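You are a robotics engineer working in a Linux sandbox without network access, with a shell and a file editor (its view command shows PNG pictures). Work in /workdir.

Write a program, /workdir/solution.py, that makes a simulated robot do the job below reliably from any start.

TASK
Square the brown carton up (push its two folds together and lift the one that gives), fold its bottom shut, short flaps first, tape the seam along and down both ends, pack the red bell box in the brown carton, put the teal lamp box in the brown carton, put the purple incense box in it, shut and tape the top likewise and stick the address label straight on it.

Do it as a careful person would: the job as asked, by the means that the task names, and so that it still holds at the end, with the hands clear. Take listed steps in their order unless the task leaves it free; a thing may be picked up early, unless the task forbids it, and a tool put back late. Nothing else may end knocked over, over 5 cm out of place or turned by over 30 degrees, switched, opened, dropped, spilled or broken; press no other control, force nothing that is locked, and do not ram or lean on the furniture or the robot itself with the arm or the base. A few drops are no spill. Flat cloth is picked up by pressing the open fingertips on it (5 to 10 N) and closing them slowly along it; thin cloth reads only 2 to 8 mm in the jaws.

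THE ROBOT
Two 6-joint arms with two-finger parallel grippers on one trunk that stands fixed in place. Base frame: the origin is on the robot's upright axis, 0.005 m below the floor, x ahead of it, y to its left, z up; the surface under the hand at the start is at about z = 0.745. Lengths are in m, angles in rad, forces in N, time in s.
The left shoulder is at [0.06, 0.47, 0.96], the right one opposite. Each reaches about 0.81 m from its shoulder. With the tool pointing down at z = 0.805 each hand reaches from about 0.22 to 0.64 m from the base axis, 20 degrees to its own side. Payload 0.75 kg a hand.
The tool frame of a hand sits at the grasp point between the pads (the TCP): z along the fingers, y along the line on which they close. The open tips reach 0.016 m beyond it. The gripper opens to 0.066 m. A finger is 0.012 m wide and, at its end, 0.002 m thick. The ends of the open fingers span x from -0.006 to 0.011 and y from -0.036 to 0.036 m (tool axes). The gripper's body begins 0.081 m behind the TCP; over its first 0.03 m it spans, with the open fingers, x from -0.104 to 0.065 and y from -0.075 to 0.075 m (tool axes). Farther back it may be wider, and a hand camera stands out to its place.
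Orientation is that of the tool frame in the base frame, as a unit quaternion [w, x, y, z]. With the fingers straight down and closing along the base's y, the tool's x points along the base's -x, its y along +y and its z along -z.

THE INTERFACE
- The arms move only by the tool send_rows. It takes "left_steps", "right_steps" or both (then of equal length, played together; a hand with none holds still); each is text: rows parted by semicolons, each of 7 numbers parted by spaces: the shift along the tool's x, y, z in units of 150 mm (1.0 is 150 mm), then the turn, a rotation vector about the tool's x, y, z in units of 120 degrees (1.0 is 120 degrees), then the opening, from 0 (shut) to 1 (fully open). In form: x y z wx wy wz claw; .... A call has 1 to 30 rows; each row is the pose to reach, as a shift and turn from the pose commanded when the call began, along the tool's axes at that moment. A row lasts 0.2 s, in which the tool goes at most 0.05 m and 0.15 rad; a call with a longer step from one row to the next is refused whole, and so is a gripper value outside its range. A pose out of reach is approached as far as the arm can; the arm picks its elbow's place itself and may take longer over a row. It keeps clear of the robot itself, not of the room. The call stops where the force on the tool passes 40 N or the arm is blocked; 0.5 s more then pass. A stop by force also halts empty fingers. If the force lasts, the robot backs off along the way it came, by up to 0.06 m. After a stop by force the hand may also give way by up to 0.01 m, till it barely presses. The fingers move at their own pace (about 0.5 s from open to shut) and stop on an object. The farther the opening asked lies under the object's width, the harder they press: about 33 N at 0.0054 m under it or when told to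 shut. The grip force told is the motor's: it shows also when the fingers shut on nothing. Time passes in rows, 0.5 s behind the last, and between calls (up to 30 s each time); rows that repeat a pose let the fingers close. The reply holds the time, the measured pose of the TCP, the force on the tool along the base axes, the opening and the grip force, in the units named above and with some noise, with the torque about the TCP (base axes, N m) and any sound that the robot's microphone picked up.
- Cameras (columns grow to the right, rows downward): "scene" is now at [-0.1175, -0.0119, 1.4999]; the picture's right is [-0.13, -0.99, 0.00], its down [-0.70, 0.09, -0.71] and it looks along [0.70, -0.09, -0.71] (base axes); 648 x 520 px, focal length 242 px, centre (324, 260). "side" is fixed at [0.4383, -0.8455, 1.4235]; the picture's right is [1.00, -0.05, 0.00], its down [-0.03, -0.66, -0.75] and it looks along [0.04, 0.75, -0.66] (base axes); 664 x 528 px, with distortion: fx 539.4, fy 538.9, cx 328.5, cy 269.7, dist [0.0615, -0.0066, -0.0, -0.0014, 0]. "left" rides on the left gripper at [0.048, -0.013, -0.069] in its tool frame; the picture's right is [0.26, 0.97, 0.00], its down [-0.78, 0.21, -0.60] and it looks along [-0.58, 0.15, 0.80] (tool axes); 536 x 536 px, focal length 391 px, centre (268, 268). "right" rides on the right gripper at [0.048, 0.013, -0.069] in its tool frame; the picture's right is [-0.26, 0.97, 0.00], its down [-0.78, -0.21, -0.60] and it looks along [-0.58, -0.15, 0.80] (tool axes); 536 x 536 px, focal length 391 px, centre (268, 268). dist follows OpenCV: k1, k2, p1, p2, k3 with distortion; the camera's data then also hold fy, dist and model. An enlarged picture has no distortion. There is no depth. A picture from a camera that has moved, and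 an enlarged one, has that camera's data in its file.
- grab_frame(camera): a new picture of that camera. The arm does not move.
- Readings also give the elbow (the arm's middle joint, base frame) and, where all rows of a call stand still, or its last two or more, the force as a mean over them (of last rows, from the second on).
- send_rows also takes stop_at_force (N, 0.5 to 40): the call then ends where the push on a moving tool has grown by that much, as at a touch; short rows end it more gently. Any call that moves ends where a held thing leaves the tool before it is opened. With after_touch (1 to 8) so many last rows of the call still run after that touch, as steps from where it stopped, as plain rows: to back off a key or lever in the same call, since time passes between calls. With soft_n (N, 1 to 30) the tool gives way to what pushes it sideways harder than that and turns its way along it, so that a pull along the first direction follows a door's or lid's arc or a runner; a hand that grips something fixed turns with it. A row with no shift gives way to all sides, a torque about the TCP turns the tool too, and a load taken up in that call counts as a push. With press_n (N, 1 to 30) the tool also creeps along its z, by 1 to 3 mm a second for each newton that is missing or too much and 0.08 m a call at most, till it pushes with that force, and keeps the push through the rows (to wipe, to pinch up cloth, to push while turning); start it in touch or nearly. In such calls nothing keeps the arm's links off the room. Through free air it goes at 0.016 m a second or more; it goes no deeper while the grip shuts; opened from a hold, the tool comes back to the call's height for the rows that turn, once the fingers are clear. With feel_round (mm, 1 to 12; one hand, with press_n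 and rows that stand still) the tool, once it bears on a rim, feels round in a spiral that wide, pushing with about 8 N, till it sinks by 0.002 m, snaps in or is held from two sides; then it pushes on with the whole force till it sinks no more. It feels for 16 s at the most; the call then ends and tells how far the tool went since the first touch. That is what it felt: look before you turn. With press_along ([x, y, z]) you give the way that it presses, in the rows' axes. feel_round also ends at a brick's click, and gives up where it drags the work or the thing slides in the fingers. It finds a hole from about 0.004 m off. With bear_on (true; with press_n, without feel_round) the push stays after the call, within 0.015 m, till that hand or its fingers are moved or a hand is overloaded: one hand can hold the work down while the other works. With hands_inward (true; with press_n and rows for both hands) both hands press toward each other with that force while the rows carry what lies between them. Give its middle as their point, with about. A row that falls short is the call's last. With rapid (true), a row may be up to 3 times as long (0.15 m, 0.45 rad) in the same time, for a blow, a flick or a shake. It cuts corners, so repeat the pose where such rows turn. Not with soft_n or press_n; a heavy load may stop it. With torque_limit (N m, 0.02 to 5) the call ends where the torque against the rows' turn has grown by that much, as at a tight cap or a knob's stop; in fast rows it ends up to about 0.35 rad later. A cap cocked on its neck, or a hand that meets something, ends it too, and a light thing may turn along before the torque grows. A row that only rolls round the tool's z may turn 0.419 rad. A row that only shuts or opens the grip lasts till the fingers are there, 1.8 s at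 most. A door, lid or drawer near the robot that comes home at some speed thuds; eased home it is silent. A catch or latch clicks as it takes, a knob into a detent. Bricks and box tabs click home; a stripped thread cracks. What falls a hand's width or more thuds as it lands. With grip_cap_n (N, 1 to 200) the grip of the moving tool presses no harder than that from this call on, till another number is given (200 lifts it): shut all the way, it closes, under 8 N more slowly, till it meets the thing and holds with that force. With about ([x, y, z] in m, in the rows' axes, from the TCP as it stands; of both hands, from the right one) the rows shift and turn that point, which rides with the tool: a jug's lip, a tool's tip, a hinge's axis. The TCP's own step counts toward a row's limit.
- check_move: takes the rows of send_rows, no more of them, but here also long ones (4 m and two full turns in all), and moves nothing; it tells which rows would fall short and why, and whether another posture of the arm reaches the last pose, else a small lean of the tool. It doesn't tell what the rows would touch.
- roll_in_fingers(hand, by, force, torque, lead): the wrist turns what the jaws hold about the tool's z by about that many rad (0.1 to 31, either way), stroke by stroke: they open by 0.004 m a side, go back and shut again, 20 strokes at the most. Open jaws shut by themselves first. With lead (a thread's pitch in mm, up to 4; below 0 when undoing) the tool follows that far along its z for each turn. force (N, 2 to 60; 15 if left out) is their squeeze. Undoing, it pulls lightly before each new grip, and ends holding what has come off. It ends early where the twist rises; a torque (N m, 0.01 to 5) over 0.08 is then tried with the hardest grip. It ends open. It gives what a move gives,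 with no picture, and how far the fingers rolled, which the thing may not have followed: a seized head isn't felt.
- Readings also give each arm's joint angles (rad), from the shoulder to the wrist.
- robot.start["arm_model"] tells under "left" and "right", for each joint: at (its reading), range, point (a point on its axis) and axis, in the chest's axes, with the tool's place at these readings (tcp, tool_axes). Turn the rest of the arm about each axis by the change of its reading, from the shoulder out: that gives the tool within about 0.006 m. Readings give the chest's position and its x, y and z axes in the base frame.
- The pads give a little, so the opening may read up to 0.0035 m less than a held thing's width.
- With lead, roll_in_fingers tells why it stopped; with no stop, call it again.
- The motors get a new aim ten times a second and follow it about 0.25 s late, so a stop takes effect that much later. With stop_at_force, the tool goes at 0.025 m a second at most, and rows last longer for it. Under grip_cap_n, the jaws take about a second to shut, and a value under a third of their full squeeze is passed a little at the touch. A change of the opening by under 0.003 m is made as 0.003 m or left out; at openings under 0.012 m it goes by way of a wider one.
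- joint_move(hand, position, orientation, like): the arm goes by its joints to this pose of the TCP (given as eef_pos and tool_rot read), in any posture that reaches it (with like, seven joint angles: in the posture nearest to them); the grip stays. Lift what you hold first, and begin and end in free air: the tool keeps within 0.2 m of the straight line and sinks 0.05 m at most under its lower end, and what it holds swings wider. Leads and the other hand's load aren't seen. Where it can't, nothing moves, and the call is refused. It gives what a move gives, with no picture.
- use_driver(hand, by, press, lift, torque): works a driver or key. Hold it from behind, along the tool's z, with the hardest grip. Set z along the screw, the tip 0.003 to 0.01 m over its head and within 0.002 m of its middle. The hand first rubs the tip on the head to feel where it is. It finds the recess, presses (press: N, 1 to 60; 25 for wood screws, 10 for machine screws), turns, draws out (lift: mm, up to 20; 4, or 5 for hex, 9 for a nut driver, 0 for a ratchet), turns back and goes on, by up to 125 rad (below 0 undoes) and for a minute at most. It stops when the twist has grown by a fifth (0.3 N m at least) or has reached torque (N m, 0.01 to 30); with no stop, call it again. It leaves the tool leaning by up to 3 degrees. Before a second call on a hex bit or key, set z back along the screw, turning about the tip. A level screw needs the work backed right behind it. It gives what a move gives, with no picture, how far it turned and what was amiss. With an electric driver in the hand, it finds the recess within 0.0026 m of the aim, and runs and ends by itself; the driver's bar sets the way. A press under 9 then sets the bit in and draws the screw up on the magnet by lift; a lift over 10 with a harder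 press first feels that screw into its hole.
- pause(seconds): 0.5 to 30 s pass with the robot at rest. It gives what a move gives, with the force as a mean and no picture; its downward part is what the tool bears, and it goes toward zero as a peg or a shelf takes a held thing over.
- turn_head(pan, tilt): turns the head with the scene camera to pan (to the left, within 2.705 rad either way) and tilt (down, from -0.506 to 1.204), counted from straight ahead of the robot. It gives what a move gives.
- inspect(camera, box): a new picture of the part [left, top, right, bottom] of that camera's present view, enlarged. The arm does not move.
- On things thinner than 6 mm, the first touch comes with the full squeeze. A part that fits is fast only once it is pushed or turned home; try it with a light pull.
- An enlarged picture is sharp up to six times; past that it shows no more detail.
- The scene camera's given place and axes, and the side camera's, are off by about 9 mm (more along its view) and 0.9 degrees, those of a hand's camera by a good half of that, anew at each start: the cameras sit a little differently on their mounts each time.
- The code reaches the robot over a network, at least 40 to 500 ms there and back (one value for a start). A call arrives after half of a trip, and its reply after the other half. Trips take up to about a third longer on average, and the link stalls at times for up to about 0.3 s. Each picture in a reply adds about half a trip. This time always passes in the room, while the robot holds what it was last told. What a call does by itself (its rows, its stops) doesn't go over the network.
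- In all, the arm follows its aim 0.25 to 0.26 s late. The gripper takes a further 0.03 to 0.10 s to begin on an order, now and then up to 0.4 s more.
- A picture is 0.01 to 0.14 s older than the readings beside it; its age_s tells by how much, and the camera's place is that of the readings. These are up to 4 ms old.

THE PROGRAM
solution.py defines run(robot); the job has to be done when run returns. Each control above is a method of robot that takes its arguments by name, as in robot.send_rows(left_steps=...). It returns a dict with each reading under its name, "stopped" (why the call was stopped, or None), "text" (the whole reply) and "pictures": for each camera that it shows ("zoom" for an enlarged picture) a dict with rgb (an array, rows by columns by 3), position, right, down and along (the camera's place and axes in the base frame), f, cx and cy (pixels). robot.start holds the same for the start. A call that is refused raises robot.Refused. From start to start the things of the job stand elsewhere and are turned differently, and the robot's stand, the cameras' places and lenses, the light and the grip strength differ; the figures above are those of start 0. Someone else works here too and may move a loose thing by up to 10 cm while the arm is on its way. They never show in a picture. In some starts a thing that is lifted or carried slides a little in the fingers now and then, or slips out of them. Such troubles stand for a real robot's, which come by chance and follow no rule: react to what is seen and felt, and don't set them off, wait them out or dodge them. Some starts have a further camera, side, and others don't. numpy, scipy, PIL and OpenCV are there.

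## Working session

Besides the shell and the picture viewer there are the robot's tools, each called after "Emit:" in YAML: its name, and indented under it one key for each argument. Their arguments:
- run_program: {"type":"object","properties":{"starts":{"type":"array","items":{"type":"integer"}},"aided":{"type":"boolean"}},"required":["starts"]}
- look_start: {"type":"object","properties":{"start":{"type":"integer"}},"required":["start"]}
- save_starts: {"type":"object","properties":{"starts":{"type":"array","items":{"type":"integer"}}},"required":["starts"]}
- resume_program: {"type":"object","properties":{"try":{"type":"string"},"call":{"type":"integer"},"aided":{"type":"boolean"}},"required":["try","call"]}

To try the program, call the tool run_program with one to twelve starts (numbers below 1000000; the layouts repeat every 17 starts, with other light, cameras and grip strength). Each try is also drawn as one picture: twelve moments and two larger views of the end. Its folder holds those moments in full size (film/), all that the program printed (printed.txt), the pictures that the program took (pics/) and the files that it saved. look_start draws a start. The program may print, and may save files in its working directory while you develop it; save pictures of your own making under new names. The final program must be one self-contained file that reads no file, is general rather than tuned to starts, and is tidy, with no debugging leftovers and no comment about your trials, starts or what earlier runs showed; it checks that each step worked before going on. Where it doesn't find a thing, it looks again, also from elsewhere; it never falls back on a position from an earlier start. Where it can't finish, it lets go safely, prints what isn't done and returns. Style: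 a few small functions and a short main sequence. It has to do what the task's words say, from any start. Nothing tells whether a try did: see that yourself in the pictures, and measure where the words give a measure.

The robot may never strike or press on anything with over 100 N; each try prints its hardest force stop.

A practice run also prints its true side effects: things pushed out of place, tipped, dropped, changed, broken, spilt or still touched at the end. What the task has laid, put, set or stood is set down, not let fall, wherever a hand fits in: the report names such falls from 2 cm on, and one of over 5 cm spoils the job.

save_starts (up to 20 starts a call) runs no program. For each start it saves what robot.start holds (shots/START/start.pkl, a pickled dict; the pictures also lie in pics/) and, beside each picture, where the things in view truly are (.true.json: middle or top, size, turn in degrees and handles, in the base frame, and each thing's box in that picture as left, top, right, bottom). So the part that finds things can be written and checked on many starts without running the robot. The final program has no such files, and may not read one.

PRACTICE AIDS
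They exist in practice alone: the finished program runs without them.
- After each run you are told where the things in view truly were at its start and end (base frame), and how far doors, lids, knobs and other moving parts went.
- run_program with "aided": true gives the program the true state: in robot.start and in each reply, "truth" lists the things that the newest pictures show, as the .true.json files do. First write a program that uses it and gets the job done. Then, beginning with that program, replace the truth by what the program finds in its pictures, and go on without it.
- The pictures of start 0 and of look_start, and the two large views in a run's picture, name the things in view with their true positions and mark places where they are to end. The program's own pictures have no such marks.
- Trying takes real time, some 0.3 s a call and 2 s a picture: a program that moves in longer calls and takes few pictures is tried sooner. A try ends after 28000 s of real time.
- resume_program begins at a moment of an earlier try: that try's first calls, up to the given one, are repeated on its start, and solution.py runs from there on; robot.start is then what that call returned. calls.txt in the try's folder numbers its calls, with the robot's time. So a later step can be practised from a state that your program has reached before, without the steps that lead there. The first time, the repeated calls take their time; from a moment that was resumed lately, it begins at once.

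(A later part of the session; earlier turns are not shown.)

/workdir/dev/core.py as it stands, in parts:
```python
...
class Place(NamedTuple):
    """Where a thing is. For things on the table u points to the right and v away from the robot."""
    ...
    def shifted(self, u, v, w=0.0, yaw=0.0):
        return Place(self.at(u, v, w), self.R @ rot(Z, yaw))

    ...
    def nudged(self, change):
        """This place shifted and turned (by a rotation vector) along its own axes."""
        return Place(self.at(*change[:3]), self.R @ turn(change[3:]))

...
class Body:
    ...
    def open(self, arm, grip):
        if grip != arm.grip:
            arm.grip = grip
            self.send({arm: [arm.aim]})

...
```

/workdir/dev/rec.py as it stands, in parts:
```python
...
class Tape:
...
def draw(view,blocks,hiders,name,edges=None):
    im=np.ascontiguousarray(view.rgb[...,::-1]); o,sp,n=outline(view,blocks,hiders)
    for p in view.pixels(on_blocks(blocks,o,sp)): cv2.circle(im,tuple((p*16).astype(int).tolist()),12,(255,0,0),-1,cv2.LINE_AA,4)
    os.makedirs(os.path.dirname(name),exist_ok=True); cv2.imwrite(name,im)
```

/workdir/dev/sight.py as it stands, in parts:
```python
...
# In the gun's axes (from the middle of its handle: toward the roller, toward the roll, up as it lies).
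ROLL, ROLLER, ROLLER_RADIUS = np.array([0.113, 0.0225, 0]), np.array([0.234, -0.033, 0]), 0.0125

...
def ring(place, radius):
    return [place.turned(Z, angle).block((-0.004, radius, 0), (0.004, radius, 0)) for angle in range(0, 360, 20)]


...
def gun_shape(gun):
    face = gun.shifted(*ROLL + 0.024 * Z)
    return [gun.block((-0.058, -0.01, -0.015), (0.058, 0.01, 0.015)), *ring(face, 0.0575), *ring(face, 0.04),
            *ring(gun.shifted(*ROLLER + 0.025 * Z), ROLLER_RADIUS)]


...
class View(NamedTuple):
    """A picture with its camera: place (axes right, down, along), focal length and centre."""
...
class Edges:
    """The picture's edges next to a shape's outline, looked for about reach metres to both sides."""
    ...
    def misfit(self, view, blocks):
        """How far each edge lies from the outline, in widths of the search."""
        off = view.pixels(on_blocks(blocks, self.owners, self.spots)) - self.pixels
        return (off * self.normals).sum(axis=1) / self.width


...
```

View /workdir/pics/m.png

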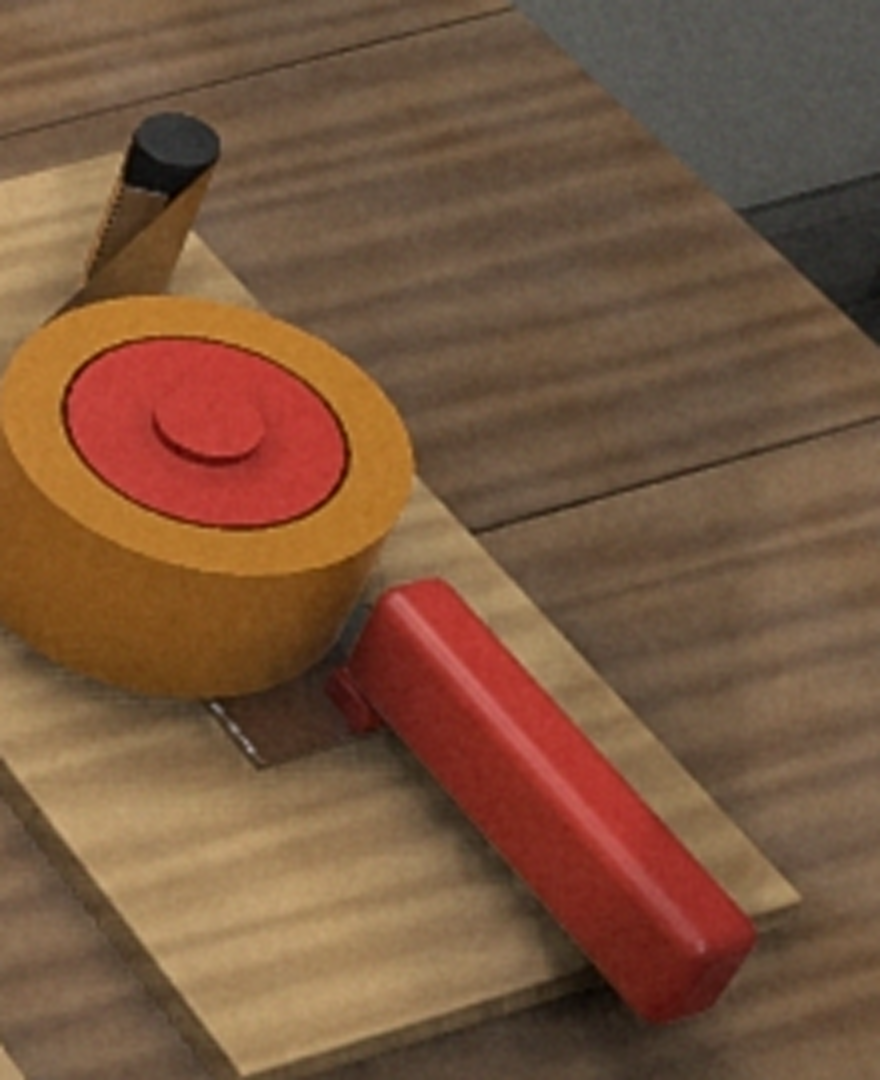

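```bash
cd /tmp/w && cat > g.py <<'E'
import sys; sys.path.insert(0,'/workdir/dev')
from rec import *
T=Tape('068_start0'); r=T.all[76][2]; picture=r['pictures']['zoom']
axes = Rotation.from_matrix(np.column_stack([picture["right"], picture["down"], picture["along"]])).as_matrix()
view=View(Place(np.array(picture["position"]), axes).nudged(np.r_[.0017,-.0003,.0003,np.radians([.13,-.76,.03])]), picture["f"],np.array([picture["cx"], picture["cy"]]) - 0.5, picture["rgb"])
t=[t for t in r['truth'] if t['name']=='red tape gun'][0]; print(t)
gun=Place(np.ravel(t['handles'])+[0,0,.001],rot(Z,t['yaw']))
def shape(cx,cy,r1,r2,z,zb,rx,ry,rr):
    face=gun.shifted(cx,cy,z)
    return [*ring(face,r1),*ring(face,r2),*ring(gun.shifted(cx,cy,zb),r1)[-1:],*ring(gun.shifted(cx,cy,zb),r1)[:5],*ring(gun.shifted(rx,ry,0.027),rr)]
x=np.array([.115,.03,.055,.038,.024,-.024,.234,-.033,.0125]); x0=x.copy()
for reach in (.004,.003,.002,.001):
    e=Edges(view,shape(*x),[],reach)
    x=least_squares(lambda x:np.r_[e.misfit(view,shape(*x)),(x-x0)*[1,1,1,1,1e5,1,1,1,1]],x,loss='cauchy',f_scale=.5).x; print(x)
draw(view,shape(*x),[],'/tmp/w/p/g.png')
E
python3 g.py; python3 - <<'E'
import json,glob
for s in (0,5,11):
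    seen={}
    for f in glob.glob(f'/workdir/shots/{s}/pics/*.true.json'):
        d=json.load(open(f))
        for t in (d if isinstance(d,list) else d.get('things',[])): seen[t['name']]=t.get('size')
    print(s,{k:v for k,v in seen.items() if 'flap' not in k or 'left top' in k or 'front top' in k})
E
```

```text
{'name': 'red tape gun', 'centre': [0.454, -0.555, 0.786], 'size': [0.307, 0.125, 0.058], 'yaw': 8.0, 'tilt': 0, 'foot_top_z': [0.757, 0.815], 'handles': [[0.364, -0.585, 0.786]]}
[ 0.1137  0.0306  0.0549  0.0387  0.024  -0.022   0.2336 -0.0326  0.0122]
[ 0.1131  0.0301  0.0554  0.0388  0.024  -0.022   0.2337 -0.0325  0.0121]
[ 0.1136  0.031   0.0545  0.0388  0.024  -0.0217  0.2339 -0.0326  0.012 ]
[ 0.1138  0.031   0.0544  0.0386  0.024  -0.0222  0.2341 -0.0328  0.0118]
0 {'brown carton': [0.24, 0.101, 0.004], 'red bell box': [0.05, 0.05, 0.075], 'brown carton inside': [0.228, 0.158], 'teal lamp box': [0.052, 0.052, 0.06], 'purple incense box': [0.13, 0.042, 0.036], 'address label': [0.076, 0.114, 0.0], 'label feeder': [0.12, 0.118, 0.075], 'order board': [0.2, 0.32, 0.012], 'brown carton back wall': None, 'brown carton left wall': None, 'brown carton right wall': None, 'brown carton left top flap': None}
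5 {'brown carton': [0.24, 0.101, 0.004], 'red bell box': [0.05, 0.05, 0.075], 'brown carton inside': [0.228, 0.158], 'teal lamp box': [0.052, 0.052, 0.06], 'purple incense box': [0.13, 0.042, 0.036], 'address label': [0.076, 0.114, 0.0], 'brown carton left wall': None, 'brown carton left top flap': None, 'brown carton front top flap': None, 'brown carton back wall': None, 'label feeder': [0.12, 0.118, 0.075], 'brown carton right wall': None}
11 {'brown carton': [0.24, 0.101, 0.004], 'red bell box': [0.05, 0.05, 0.075], 'brown carton inside': [0.228, 0.158], 'teal lamp box': [0.052, 0.052, 0.06], 'purple incense box': [0.13, 0.042, 0.036], 'address label': [0.076, 0.114, 0.0], 'red tape gun': [0.307, 0.125, 0.058], 'tape gun board': [0.17, 0.32, 0.012], 'brown carton right wall': None, 'brown carton back wall': None, 'label feeder': [0.12, 0.118, 0.075]}
```

```bash
cd /workdir && sed -i 's/np.array(\[0.113, 0.0225, 0\])/np.array([0.114, 0.031, 0])/; s/ring(face, 0.0575), \*ring(face, 0.04)/ring(face, 0.0545), *ring(face, 0.0387)/; s/ROLLER + 0.025 \* Z/ROLLER + 0.027 * Z/' dev/sight.py && for r in 008 015 017 019 054 055 056; do echo "--- $r"; grep -v '^import\|^from' runs/${r}_start0/solution.py | cut -c1-260; done; cat dev/diag.py dev/layouts.py
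```

```text
--- 008
def run(robot):
    b=Bot(robot)
    S=robot.start['pictures']
    c=b.truth['brown carton']; Rz=rot(Z,c['yaw']+90); v=Rz@X; u=-Rz@Y
    zt=c['foot_top_z'][0]
    L=np.array([*c['centre'][:2],zt])-0.12*u
    def RL(a): return rot(v,-a)@frame(-Z,-u)
    def RR(a): return rot(v,a)@frame(-Z,-u)
    def atl(p,a): return (p-RL(a)@[0.003,0.033,0.016],RL(a),1)
    def atr(p,a): return (p-RR(a)@[0.003,-0.033,0.016],RR(a),1)
    F0=L+0.41*u
    b.jump('left',*atl(L-0.015*u+0.08*Z,15)[:2])
    b.jump('right',*atr(F0+0.015*u+0.08*Z,18)[:2]); b.st()
    b.go(left=[atl(L-0.015*u+0.001*Z,15)],right=[atr(F0+0.015*u+0.008*Z,18)],v=0.015); b.st()
    b.go(left=[atl(L-0.00*u+0.001*Z,15)],right=[atr(F0+0.00*u+0.008*Z,18)],v=0.005); b.st(); b.tr()
    b.pic('left'); b.pic('right')
    view(b,'scene',S['scene'],L+0.03*u+0.04*Z,0.1);view(b,'scene',S['scene'],F0-0.03*u+0.04*Z,0.1)
    for d in (0.01,0.02,0.03,0.04,0.05):
        r=b.go(right=[atr(F0-d*u+(0.008+0.3*d)*Z,18+150*d)],v=0.005); b.st(); b.tr(d)
        if r['stopped'] or b.truth['brown carton back wall']['now']<170: break
    b.pic('side');view(b,'scene',S['scene'],L+0.2*u,0.25)
--- 015
def run(robot):
    b=Bot(robot,('008_start0',13))
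    S=pickle.load(open('/workdir/shots/0/start.pkl','rb'))['pictures']
    c=b.truth['brown carton']; Rz=rot(Z,c['yaw']+90); v=Rz@X; u=-Rz@Y
    zt=c['foot_top_z'][0]
    L=np.array([*c['centre'][:2],zt])-0.12*u
    def RL(a): return rot(v,-a)@frame(-Z,-u)
    def RR(a): return rot(v,a)@frame(-Z,-u)
    def atl(p,a,g=1): return (p-RL(a)@[0.003,0.033*g,0.016],RL(a),g)
    def atr(p,a): return (p-RR(a)@[0.003,-0.033,0.016],RR(a),1)
    def pose(th,sh,a,sq):
        l=L+sh*u; t=np.radians(th)
        F=l+(0.24+0.17*np.cos(t))*u+0.17*np.sin(t)*Z
        return atl(l+0.004*u+0.002*Z,a),atr(F-sq*unit(F-l)+0.018*Z,25)
    th=lambda: b.truth['brown carton left wall']['now']
    b.go(right=[pose(7,0,22,.035)[1]],v=0.005); b.st(); b.tr()
    seqs=[[(12,.008,21,.022)],[(18,.018,27,.02)],[(25,.03,35,.018)],[(35,.05,44,.015)],[(45,.07,53,.012)],[(54,.085,60,.012)]]
    for seq in seqs:
        P=[pose(*t) for t in seq]
        r=b.go(left=[p[0] for p in P],right=[p[1] for p in P],v=0.006,w=0.025); b.st(); b.tr(seq[-1])
        if seq[-1][0] in (25,54): b.pic('side')
        if r['stopped'] or th()<3: b.pic('side'); return
    view(b,'scene',S['scene'],L+0.2*u+0.08*Z,0.25)
    p=b.cmd['right'][0]
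    for k in range(1,5):
        b.go(right=[(p+0.015*k*u-0.008*k*Z,)],v=0.01); b.st(); b.tr()
    b.go(right=[(p+0.08*u+0.05*Z,)],v=0.01); b.tr()
    for i in range(2): b.call('pause',seconds=4); b.tr()
    view(b,'scene',S['scene'],L+0.2*u+0.08*Z,0.25)
--- 017
def run(robot):
    b=Bot(robot,('016_start0',22))
    S=pickle.load(open('/workdir/shots/0/start.pkl','rb'))['pictures']
    Rz=rot(Z,8); v=Rz@X; u=-Rz@Y
    L=np.array([0.411,-0.122,.745])-0.12*u+0.085*u
    def RR(a): return rot(v,a)@frame(-Z,-u)
    def atr(p,a): return (p-RR(a)@[0.003,-0.033,0.016],RR(a),1)
    def pose(th,sq,top=None,dz=0,a=25):
        t=np.radians(th); l=L+(0.036-0.057/np.tan(np.radians(top or th)))*u
        F=l+(0.24+0.17*np.cos(t))*u+0.17*np.sin(t)*Z
        return atr(F-sq*unit(F-l)+(0.006+dz)*Z,a)
    for at,top in ((90,105),(105,120),(120,130)):
        r=b.go(right=[pose(t,.012,dz=-.006) for t in range(at,top+1,5)],v=0.008); b.st(); b.tr(top)
    view(b,'scene',S['scene'],L+0.1*u+0.08*Z,0.25)
    for t in range(120,20,-10):
        b.go(right=[pose(t,-.002,top,-0.018,35)],v=0.006,w=0.05); b.st(); b.tr(t)
        if t==80: view(b,'scene',S['scene'],L+0.1*u+0.08*Z,0.25)
    for i in range(2): b.call('pause',seconds=5); b.tr()
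    view(b,'scene',S['scene'],L+0.1*u+0.08*Z,0.25)
--- 019
def run(robot):
    b=Bot(robot,('017_start0',25))
    S=pickle.load(open('/workdir/shots/0/start.pkl','rb'))['pictures']
    Rz=rot(Z,6); v=Rz@X; u=-Rz@Y
    def RR(a): return rot(v,a)@frame(-Z,-u)
    def atr(p,a): return (p-RR(a)@[0.003,-0.033,0.016],RR(a),1)
    L=np.array([0.437,-0.287,.745])-0.12*u
    for th in range(128,30,-6):
        t=np.radians(th); F=L+(0.24+0.17*np.cos(t))*u+0.17*np.sin(t)*Z
        b.go(right=[atr(F+0.002*u+(0.012+(128-th)*0.0004)*Z,35)],v=0.006,w=0.05); b.st(); b.tr(th)
        if abs(b.truth['brown carton left wall']['now']-th)>20: break
    b.go(right=[(b.cmd['right'][0]+0.05*Z,)])
    for i in range(3): b.call('pause',seconds=5); b.tr()
--- 054
def run(robot):
    b=Dev(robot,('051_start0',208)); l,r=b.left,b.right; T=0.745
    C,u,v=b.box(); C[2]=T+0.136; V=np.array([0.42,-0.19,0.88])
    def hands(P,u,roll,gap,f):
        return tips(P-(0.1233+gap)*u,aimed(u,10),0,f*u),tips(P+(0.1233+gap)*u,rot(u,roll)@aimed(-u,10),1,-f*u)
    def both(ws,**k): return b.move(left=[w[0] for w in ws],right=[w[1] for w in ws],**k)
    P=C-0.05*v
    D=np.array([0.45,-0.2,0]); ws=[hands(P+0.1*Z,u,0,0.03,0),hands(P,u,0,0.02,0),hands(P,u,0,0,0),hands(P,u,0,0,11)]
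    for a in np.linspace(0,1,7):
        th=np.radians(90*a); h=0.136*np.cos(th)+0.138*np.sin(th)+0.015; Q=P+a*(D-P); Q[2]=T+h; uu=rot(Z,-19*a)@u
        ws.append(hands(Q,uu,-90*a,0,11))
    Q=Q-0.016*Z; ws+=[hands(Q,uu,-90,0,11),hands(Q,uu,-90,0.02,0),hands(Q+0.12*Z,uu,-90,0.03,0)]
    b.open(l,0); b.open(r,1)
    enter(b,l,[w[0] for w in ws]); enter(b,r,[w[1] for w in ws])
    both(ws[:2]); both(ws[2:4],step=0.005); b.rep('clamp')
    both(ws[4:8],step=0.008,swing=0.06); b.rep('45',V)
    both(ws[8:11],step=0.008,swing=0.06); b.rep('90')
    both(ws[11:13],step=0.004); b.rep('down',V); both(ws[13:])
    b.go(l,raised(l.goal+(0,),0.08))
    u=uu; v=np.cross(Z,u); B=D+(T+0.1747)*Z
    a=rot(Z,-20)@v; R=frame(a,-Z); G=B-0.038*v; R1=frame(v,-Z)
    E=np.array([0.40,-0.19,T+0.10]); u2=rot(Z,-60)@X; v2=np.cross(Z,u2); E=E+0.0865*v2; R2=frame(-Z,-v2)
    way=[tips(G-0.125*a+0.08*Z,R,0.5),tips(G-0.125*a,R,0.5),tips(G-0.025*a,R,0.5),tips(G,R1,0.5),tips(G+0.04*Z,R1,0),tips((G+E)/2+0.11*Z,rot(u,-45)@R1,0),tips(E+0.05*Z,R2,0),tips(E,R2,0),tips(E+0.11*Z-0.03*v2,rot(u2,15)@R2,0.3)]
    b.open(r,0.5); enter(b,r,way); b.go(r,way[1]); b.go(r,*way[2:4],step=0.01); b.rep('in'); b.open(r,0); b.rep('pinch',V)
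    b.go(r,*way[4:7],step=0.01,swing=0.05); b.rep('up',V); b.go(r,way[7],step=0.005); b.rep('set'); b.open(r,0.3); b.go(r,way[8],step=0.012); b.rep('free',V)
--- 055
def run(robot):
    b=Dev(robot,('054_start0',221)); l,r=b.left,b.right; T=0.745; B=b.B; V=np.array([0.38,-0.08,0.85])
    C=Place(np.array([0.447,-0.197,T]),rot(Z,-73)); u,v=C.u,C.v
    b.work=[C.block((-.125,-.137,0),(.125,.055,.178))]
    a=rot(Z,-20)@v; R=frame(a,-Z); G=C.at(0,-0.040,0.1747); R1=frame(v,-Z)
    D=B.shifted(0.24,-0.07); E=D.at(0,0.0865,0.1); R2=frame(-Z,-D.v)
    way=[tips(G-0.12*a,R,0.5),tips(G-0.025*a,R,0.5,STEADY),tips(G,R1,0.5,SLOW),tips(G+0.04*Z,R1,0,SLOW),tips((G+E)/2+0.11*Z,rot(u,-45)@R1,0,STEADY),tips(E+0.05*Z,R2,0,STEADY),tips(E,R2,0,SLOW),tips(E+0.11*Z-0.02*D.v,rot(D.u,10)@R2,0.4,STEADY)]
    b.enter(l,[tips(B.at(0,0,0.3),aimed(B.u,60),1)])
    b.enter(r,way); b.go(r,*way[1:3]); b.rep('in'); b.open(r,0); b.rep('pinch',V)
    b.go(r,*way[3:6]); b.rep('up',V); b.go(r,way[6]); b.rep('set'); b.go(r,way[7]); b.rep('free',V)
    b.view(B.at(0,-0.08,0.07),0.09);b.view(B.at(0,-0.08,0.07),0.1,'side')
--- 056
def run(robot):
    b=Dev(robot,('055_start0',237)); l,r=b.left,b.right; T=0.745; B=b.B; V=np.array([0.38,-0.08,0.85])
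    C=Place(np.array([0.3595,-0.1255,T]),rot(Z,-81)); u,v=C.u,C.v
    b.work=[C.block((-.125,-.09,0),(.125,.09,.19)),b.blocks.pop('items')]
    b.enter(r,[tips(C.at(0.25,0,0.3),aimed(-u,60),1)])
    for name,(x,y),h,w,bite,slot,pitch,roll in (('red bell box',(-.05,.044),.075,.05,.022,.058,47,20),('teal lamp box',(.05,.044),.06,.052,.02,-.006,65,20),('purple incense box',(0,.129),.036,.042,.016,.03,56,-10)):
        g=min(1,(w+0.014)/JAWS); R=aimed(B.u,pitch); P=B.at(x,y,0.012+h-bite); R2=rot(u,roll)@aimed(u,pitch); side=0.104*R2[:,2]@v; low=0.0066+h-bite+0.012
        up=0.189+h-bite+0.025
        R1=rot(u,20)@aimed(u,pitch)
        A=[tips(P+0.06*Z,R,g),tips(P,R,g,SLOW),tips(P+0.06*Z,R,0,SLOW),tips(P+0.19*Z,R,0,STEADY),tips(C.at(-0.14,0.03,up),R1,0,STEADY),tips(C.at(slot-0.07,0.03,up),R1,0,STEADY),tips(C.at(slot,0.03,0.155),R1,0,STEADY),tips(C.at(slot,side,0.12),R2,0,SLOW),tips(C
        g=(w+0.008)/JAWS
        A+=[A[7]._replace(grip=g),A[6]._replace(grip=g),A[5]._replace(grip=g)]
        b.enter(l,A); b.go(l,A[1]); l.grip=0; b.send({l:[l.aim]},grip_cap_n=12); b.rep('grip',arms='l')
        b.go(l,*A[2:8]); b.rep('over',arms='l'); b.go(l,A[8]); b.rep('in',V,arms='l'); b.go(l,*A[9:]); b.rep('out',V,arms='l')
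        t=b.truth[name]; log(t['n'],(np.array(t['centre'])-C.p)@C.R,t['yaw'],t['tilt'])
    b.send({l:[l.aim]},grip_cap_n=200); b.call('grab_frame',camera='left')
import sys,time,traceback,collections; sys.path.insert(0,'/workdir/dev')
from dbg import *
from layouts import *
REC={}
def allow(s,arm,p,R,q):
    f=[x for x in traceback.extract_stack(limit=8) if 'stages' in x.filename][-1]; tag=f'{f.name}:{f.lineno}{arm.name[0]}'
    r=norm(p-HAND*R[...,2]-arm.shoulder); m=q-arm.offsets; j=np.minimum(m-LOWEST,HIGHEST-m).min(0)
    d={'far':FARTHEST-r.max(),'near':r.min()-NEAREST,f'q{j.argmin()}':0.1*j.min()-0.003,'jerk':0.1*(0.9-np.abs(np.diff(q,axis=0,prepend=q[:1])).max())}
    bl=arm.balls(q)
    for n,b in s.blocks.items(): d[n]=clearance(*bl,[b]).min()
    o=s.other(arm); c,rr=o.balls(o.target[None])
    d['arm']=(norm(bl[0][:,:,None]-c[0])-bl[1][:,None]-rr).min()
    for k,v in d.items():
        if v<0.03: REC[tag+' '+k]=min(REC.get(tag+' '+k,1),v)
def diag(b,job,cands,top=4):
    Dev.allow=allow; out=[]
    for tag,c in cands:
        REC.clear(); b.rehearse(job,c); r=sorted((round(1000*v),k) for k,v in REC.items()) or [(30,'')]; out.append((r[0][0],tag,r))
    out.sort(reverse=True); print('  ',job.__name__,'feasible',sum(o[0]>0 for o in out))
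    for o in out[:top]: print('     ',o[1],'; '.join(f'{k} {v}' for v,k in o[2][:4] if v<max(8,o[0]+1)))
def spots(B,h,yaws=(10,20,30,40,50),dus=(0,.03,.06,.09),dvs=(-0.03,0,.03,.06)):
    for yaw in yaws:
        c,sn=np.cos(np.radians(yaw)),np.sin(np.radians(yaw))
        for du in dus:
            for dv in dvs: yield (yaw,du,dv),B.shifted(0.11+.125*c+.09*abs(sn)+du,-0.18+.125*abs(sn)+.09*c+dv,h,yaw)
import glob,json,numpy as np
def truth(s):
    T={}
    for f in glob.glob(f'/workdir/shots/{s}/pics/*.true.json'):
        d=json.load(open(f)); d=d if isinstance(d,list) else d.get('things',d)
        for t in d: T[t['name']]=t
    return T
import pickle
from core import *
def world(s):
    T=truth(s); o=T.get('red bell box') or T['teal lamp box']; R=rot(Z,o['yaw'])
    c=np.array(o['centre'])-R@[-0.05 if 'red' in o['name'] else 0.05,0.044,o['size'][2]/2+0.012]; B=Place(c,R)
    cu=(T['brown carton']['centre']-c)@B.u
    from dbg import Dev
    b=Dev(type('R',(),dict(start=pickle.load(open(f'/workdir/shots/{s}/start.pkl','rb')))))
    b.B=B; b.T=T; g=cu+0.42
    b.blocks.update(table=B.block((-.3,-.18,-.5),(1,.6,0)),board=B.block((-.1,-.16,0),(.1,.16,.012)),feeder=B.block((-.06,-.155,0),(.06,-.011,.087)),
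              items=B.block((-.076,.018,0),(.076,.15,.087)),gun=B.block((g-.07,-.2,0),(g+.07,.13,.07)),sheet=B.block((.1,.36,0),(.65,.5,.35)))
    return b
```

```bash
cd /workdir && for r in 063 065; do echo "--- $r"; grep -v '^import\|^from' runs/${r}_start0/solution.py | cut -c1-330; done; sed -n 1,45p dev/dbg.py | cut -c1-220; grep -h "width\|w=" runs/055_start0/log.txt runs/056_start0/log.txt | head -12 | cut -c1-220; cat runs/063_start0/log.txt | cut -c1-200 | head -30
```

```text
--- 063
def run(robot):
    b=Dev(robot,('059_start0',380)); l,r=b.left,b.right; B=b.B; V=B.at(0,-0.12,0.1)
    def rep(tag,cam='scene'):
        b.st(tag,'l'); b.view(V,0.1,cam); t=b.truth['address label']; log('    ',{k:v for k,v in t.items() if k not in('name','box')})
    R=aimed(B.v,50)@rot(Z,90); P=B.at(0,-0.139,0.087)
    for R in (aimed(B.v,50)@rot(Z,90),aimed(B.v,50)@rot(Z,-90)):
        g=tips(P,R,0.3,SLOW); log(l.posture([g]),l.posture([tips(np.array([.36,-.08,.86]),rot(Z,-72)@R,0)]))
    R=aimed(B.v,50)@rot(Z,90); g=tips(P,R,0.3,SLOW)
    b.enter(l,[g.moved(-0.06*R[:,2]),g]); b.call('grab_frame',camera='left'); b.go(l,g); rep('at','side'); b.call('grab_frame',camera='left')
    b.open(l,0); rep('shut','side')
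    b.go(l,l.goal.moved(0.02*Z,0.004)); rep('up2','side')
    b.go(l,l.goal.moved(0.03*Z+0.01*B.v,0.004)); rep('up5','side')
    b.go(l,l.goal.moved(0.03*Z+0.015*B.v,0.004)); rep('up8','side')
    b.go(l,l.goal.moved(0.05*Z+0.02*B.v,0.004)); V=V+0.04*Z+0.03*B.v; rep('up13','side'); b.call('grab_frame',camera='left')
--- 065
def run(robot):
    b=Dev(robot,('063_start0',396)); l,r=b.left,b.right; B=b.B
    top=Place(np.array([0.384,-0.1755,0.849]),rot(Z,-64)); L=top.shifted(0,-0.0433,0.001); V=L.p
    def rep(tag,cam='scene'):
        b.st(tag); b.view(V,0.1,cam); t=b.truth['address label']; log('    ',((t['centre']-L.p)@L.R*1000).round(),t['yaw'],t['tilt'],t['foot_top_z'],t['n']==b.n)
    R=aimed(top.u,40)@rot(Z,90)
    ws=[tips(L.at(-0.015,0,0.11),R,0),tips(L.at(-0.015,0,0.08),R,0,SLOW),tips(L.at(-0.037,0,0.045),R,0,SLOW),tips(L.at(-0.045,0,0.018),R,0,0.004)]
    b.go(l,l.goal.moved(0.02*Z),*ws); rep('down')
    W=aimed(-top.u,60); dab=lambda u:tips(L.at(u,0),W,0.5,SLOW,-8*Z); up=lambda u:dab(u).moved(0.015*Z,STEADY)
    b.enter(r,[dab(.04).moved(0.05*Z),dab(-0.06)]); b.go(r,up(.048),dab(.048),up(.048),up(.032),dab(.032),up(.032),up(.016),dab(.016)); rep('pressed')
    b.open(l,0.15); rep('open'); b.go(l,l.goal.moved(-0.03*top.u,0.004)); rep('back'); b.go(l,l.goal.moved(-0.03*top.u+0.06*Z)); rep('away')
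    b.go(r,up(.016),*[w for u in (0,-.016,-.032,-.048) for w in (up(u),dab(u),up(u))]); b.go(r,r.goal.moved(0.06*Z+0.1*top.u,STEADY)); rep('wiped'); b.wait(10); rep('later','side')
"""Practice-only wrapper: logs, truth, saved pictures, resumable state."""
import pickle, json, os, copy
import numpy as np
from core import *
import core
np.set_printoptions(precision=4, suppress=True, linewidth=200)
def log(*a):
    with open('log.txt','a') as f: print(*a,file=f)
OFF0={'left':np.radians([-.06,-.11,-.33,-.38,.57,-4.43]),'right':np.radians([-1.44,-.25,-.01,3.52,1.35,-.77])}
def proj(pic,P):
    d=np.asarray(P,float)-np.array(pic['position']); z=d@np.array(pic['along'])
    return np.stack([pic['cx']+pic['f']*(d@np.array(pic['right']))/z,pic['cy']+pic['f']*(d@np.array(pic['down']))/z],-1)
class Dev(Body):
    def __init__(s,robot,state=None):
        s.n=0; s.truth={}; s.states={}
        Body.__init__(s,robot) if 'left_width' in robot.start else Body.__init__(s,type('R',(),dict(start=pickle.load(open('/workdir/shots/0/start.pkl','rb')))))
        s.robot=robot
        if state:
            s.states={k:v for k,v in pickle.load(open(f'/workdir/runs/{state[0]}/states.pkl','rb')).items() if k<=state[1]}
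            s.__dict__.update(copy.deepcopy(s.states[state[1]]))
            for a in (s.left,s.right):
                a.__dict__.setdefault('unsure',False)
                if 'target' not in a.__dict__:
                    g=a.__dict__.pop('goal'); a.target=a.angles(g[0][None],g[1][None],a.q)[0]; a.aim=Place(*a.aim); a.load=np.zeros((0,4)); a.push=a.push+np.zeros(3)
        else:
            s.keep(robot.start)
            for a in (s.left,s.right): a.offsets=OFF0[a.name]; a.halt()
        if 'table' not in s.blocks:
            B=Place(np.array([0.394,0.133,0.745]),rot(Z,-82)); s.B=B
            s.blocks.update(table=B.block((-.3,-.18,-.5),(1,.6,0)),board=B.block((-.1,-.16,0),(.1,.16,.012)),feeder=B.block((-.06,-.129,0),(.06,-.011,.087)),
              items=B.block((-.076,.018,0),(.076,.15,.087)),gun=B.block((.62,-.2,0),(.76,.13,.07)),sheet=B.block((.1,.36,0),(.65,.5,.35)))
    def keep(s,r):
        for t in r.get('truth') or []: s.truth[t['name']]=dict(t,n=s.n)
    def save(s):
        s.states[s.n]=copy.deepcopy({k:v for k,v in s.__dict__.items() if k not in('robot','states','heard')}); pickle.dump(s.states,open('states.pkl','wb'))
    def call(s,control,**k):
        s.n+=1
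        r=Body.call(s,control,**k); s.keep(r); s.heard=s.heard[-20000:]; s.save()
        extra=[l for l in r['text'].split('\n') if not l.startswith(('left_','right_','chest','head pan','time_s','left joints allow','right joints allow','taken','stops so far','stopped in')) and 'of its own' not in l]
        if extra or r['stopped']: log(f'[{s.n}] {control}:',r['stopped'],extra)
        for cam,p in (r.get('pictures') or {}).items():
            os.makedirs('p',exist_ok=True); name=f"p/{s.n:03d}_{k.get('camera',cam)}"
            cv2.imwrite(name+'.png',p['rgb'][...,::-1]); json.dump({a:(v.tolist() if hasattr(v,'tolist') else v) for a,v in p.items() if a!='rgb'},open(name+'.json','w'))
        return r
    def allow(s,arm,p,R,q):
      carton [0.458, -0.198, 0.92] yaw-71.0 tilt180 bbf=90 fbf=90 ftf=2 lbf=90 ltf=1 lw=88 rbf=94 rw=88 
      carton [0.458, -0.198, 0.921] yaw-71.0 tilt179 bbf=90 fbf=90 ftf=1 lbf=90 ltf=1 lw=88 rbf=94 rw=88 
      carton [0.447, -0.11, 0.845] yaw-81.0 tilt91 bbf=90 fbf=90 ftf=-1 lbf=90 ltf=1 lw=88 rbf=92 rw=88 
      carton [0.447, -0.11, 0.799] yaw-81.0 tilt90 bbf=90 fbf=90 lbf=90 ltf=1 lw=88 rbf=92 rw=88 
      carton [0.445, -0.109, 0.797] yaw-81.0 tilt90 bbf=90 fbf=90 lbf=90 ltf=1 lw=88 rbf=92 rw=88 
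      carton [0.445, -0.109, 0.797] yaw-81.0 tilt90 fbf=90 ltf=1 lw=88 rw=88 
      carton [0.445, -0.109, 0.797] yaw-81.0 tilt90 fbf=90 ltf=1 lw=88 rw=88 
      carton [0.445, -0.109, 0.797] yaw-81.0 tilt90 fbf=90 ltf=1 lw=88 rw=88 
      carton [0.445, -0.109, 0.797] yaw-81.0 tilt90 fbf=90 lbf=90 ltf=1 lw=88 rbf=92 rw=88 
      carton [0.445, -0.109, 0.797] yaw-81.0 tilt90 fbf=90 lbf=90 ltf=1 lw=88 rw=88 
      carton [0.445, -0.109, 0.797] yaw-81.0 tilt90 fbf=90 lbf=90 ltf=1 lw=88 rbf=92 rw=88 
      carton [0.445, -0.109, 0.797] yaw-81.0 tilt90 fbf=90 lbf=90 ltf=1 lw=88 rbf=92 rw=88 
[-1.415   0.4062  1.9619  0.8833  0.982  -0.5735] [-1.0646  0.6248  1.4429 -0.0913  0.3779  1.6958]
[-1.4147  0.3923  1.9873  0.8894  0.9746  2.5575] [-1.0524  0.6258  1.4409 -0.1122  0.3799 -1.417 ]
[385] at | l [0.247 0.11  0.844] e[ 0  1 -1] a0.0 F[-1 -2  5] w20.0 r0.38
     {'centre': [0.3, 0.12, 0.832], 'size': [0.076, 0.114, 0.0], 'yaw': -82.0, 'tilt': 0, 'foot_top_z': [0.831, 0.833], 'n': 386}
[388] shut | l [0.245 0.11  0.844] e[-1  0 -1] a0.2 F[-6  3 11] w10.7 r0.38
     {'centre': [0.3, 0.12, 0.833], 'size': [0.076, 0.114, 0.0], 'yaw': -82.0, 'tilt': 0, 'foot_top_z': [0.832, 0.835], 'n': 389}
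[390] up2 | l [0.25  0.111 0.866] e[3 2 1] a0.6 F[ 2  2 -6] w0.0 r0.39
     {'centre': [0.302, 0.121, 0.847], 'size': [0.076, 0.114, 0.0], 'yaw': -81.0, 'tilt': 0, 'foot_top_z': [0.832, 0.862], 'n': 391}
[392] up5 | l [0.256 0.11  0.893] e[ 0  0 -1] a0.3 F[-1  1 -8] w0.0 r0.39
     {'centre': [0.306, 0.12, 0.861], 'size': [0.076, 0.114, 0.0], 'yaw': -82.0, 'tilt': 30, 'foot_top_z': [0.832, 0.889], 'n': 393}
[394] up8 | l [0.27  0.114 0.924] e[-1  2  0] a0.4 F[ 0  1 -8] w0.0 r0.40
     {'centre': [0.309, 0.123, 0.876], 'size': [0.076, 0.114, 0.0], 'yaw': -82.0, 'tilt': 52, 'foot_top_z': [0.832, 0.92], 'n': 395}
[396] up13 | l [0.291 0.116 0.975] e[0 1 1] a0.2 F[ 0  0 -8] w0.0 r0.42
     {'centre': [0.325, 0.124, 0.923], 'size': [0.076, 0.114, 0.0], 'yaw': -82.0, 'tilt': 59, 'foot_top_z': [0.875, 0.971], 'n': 397}
```

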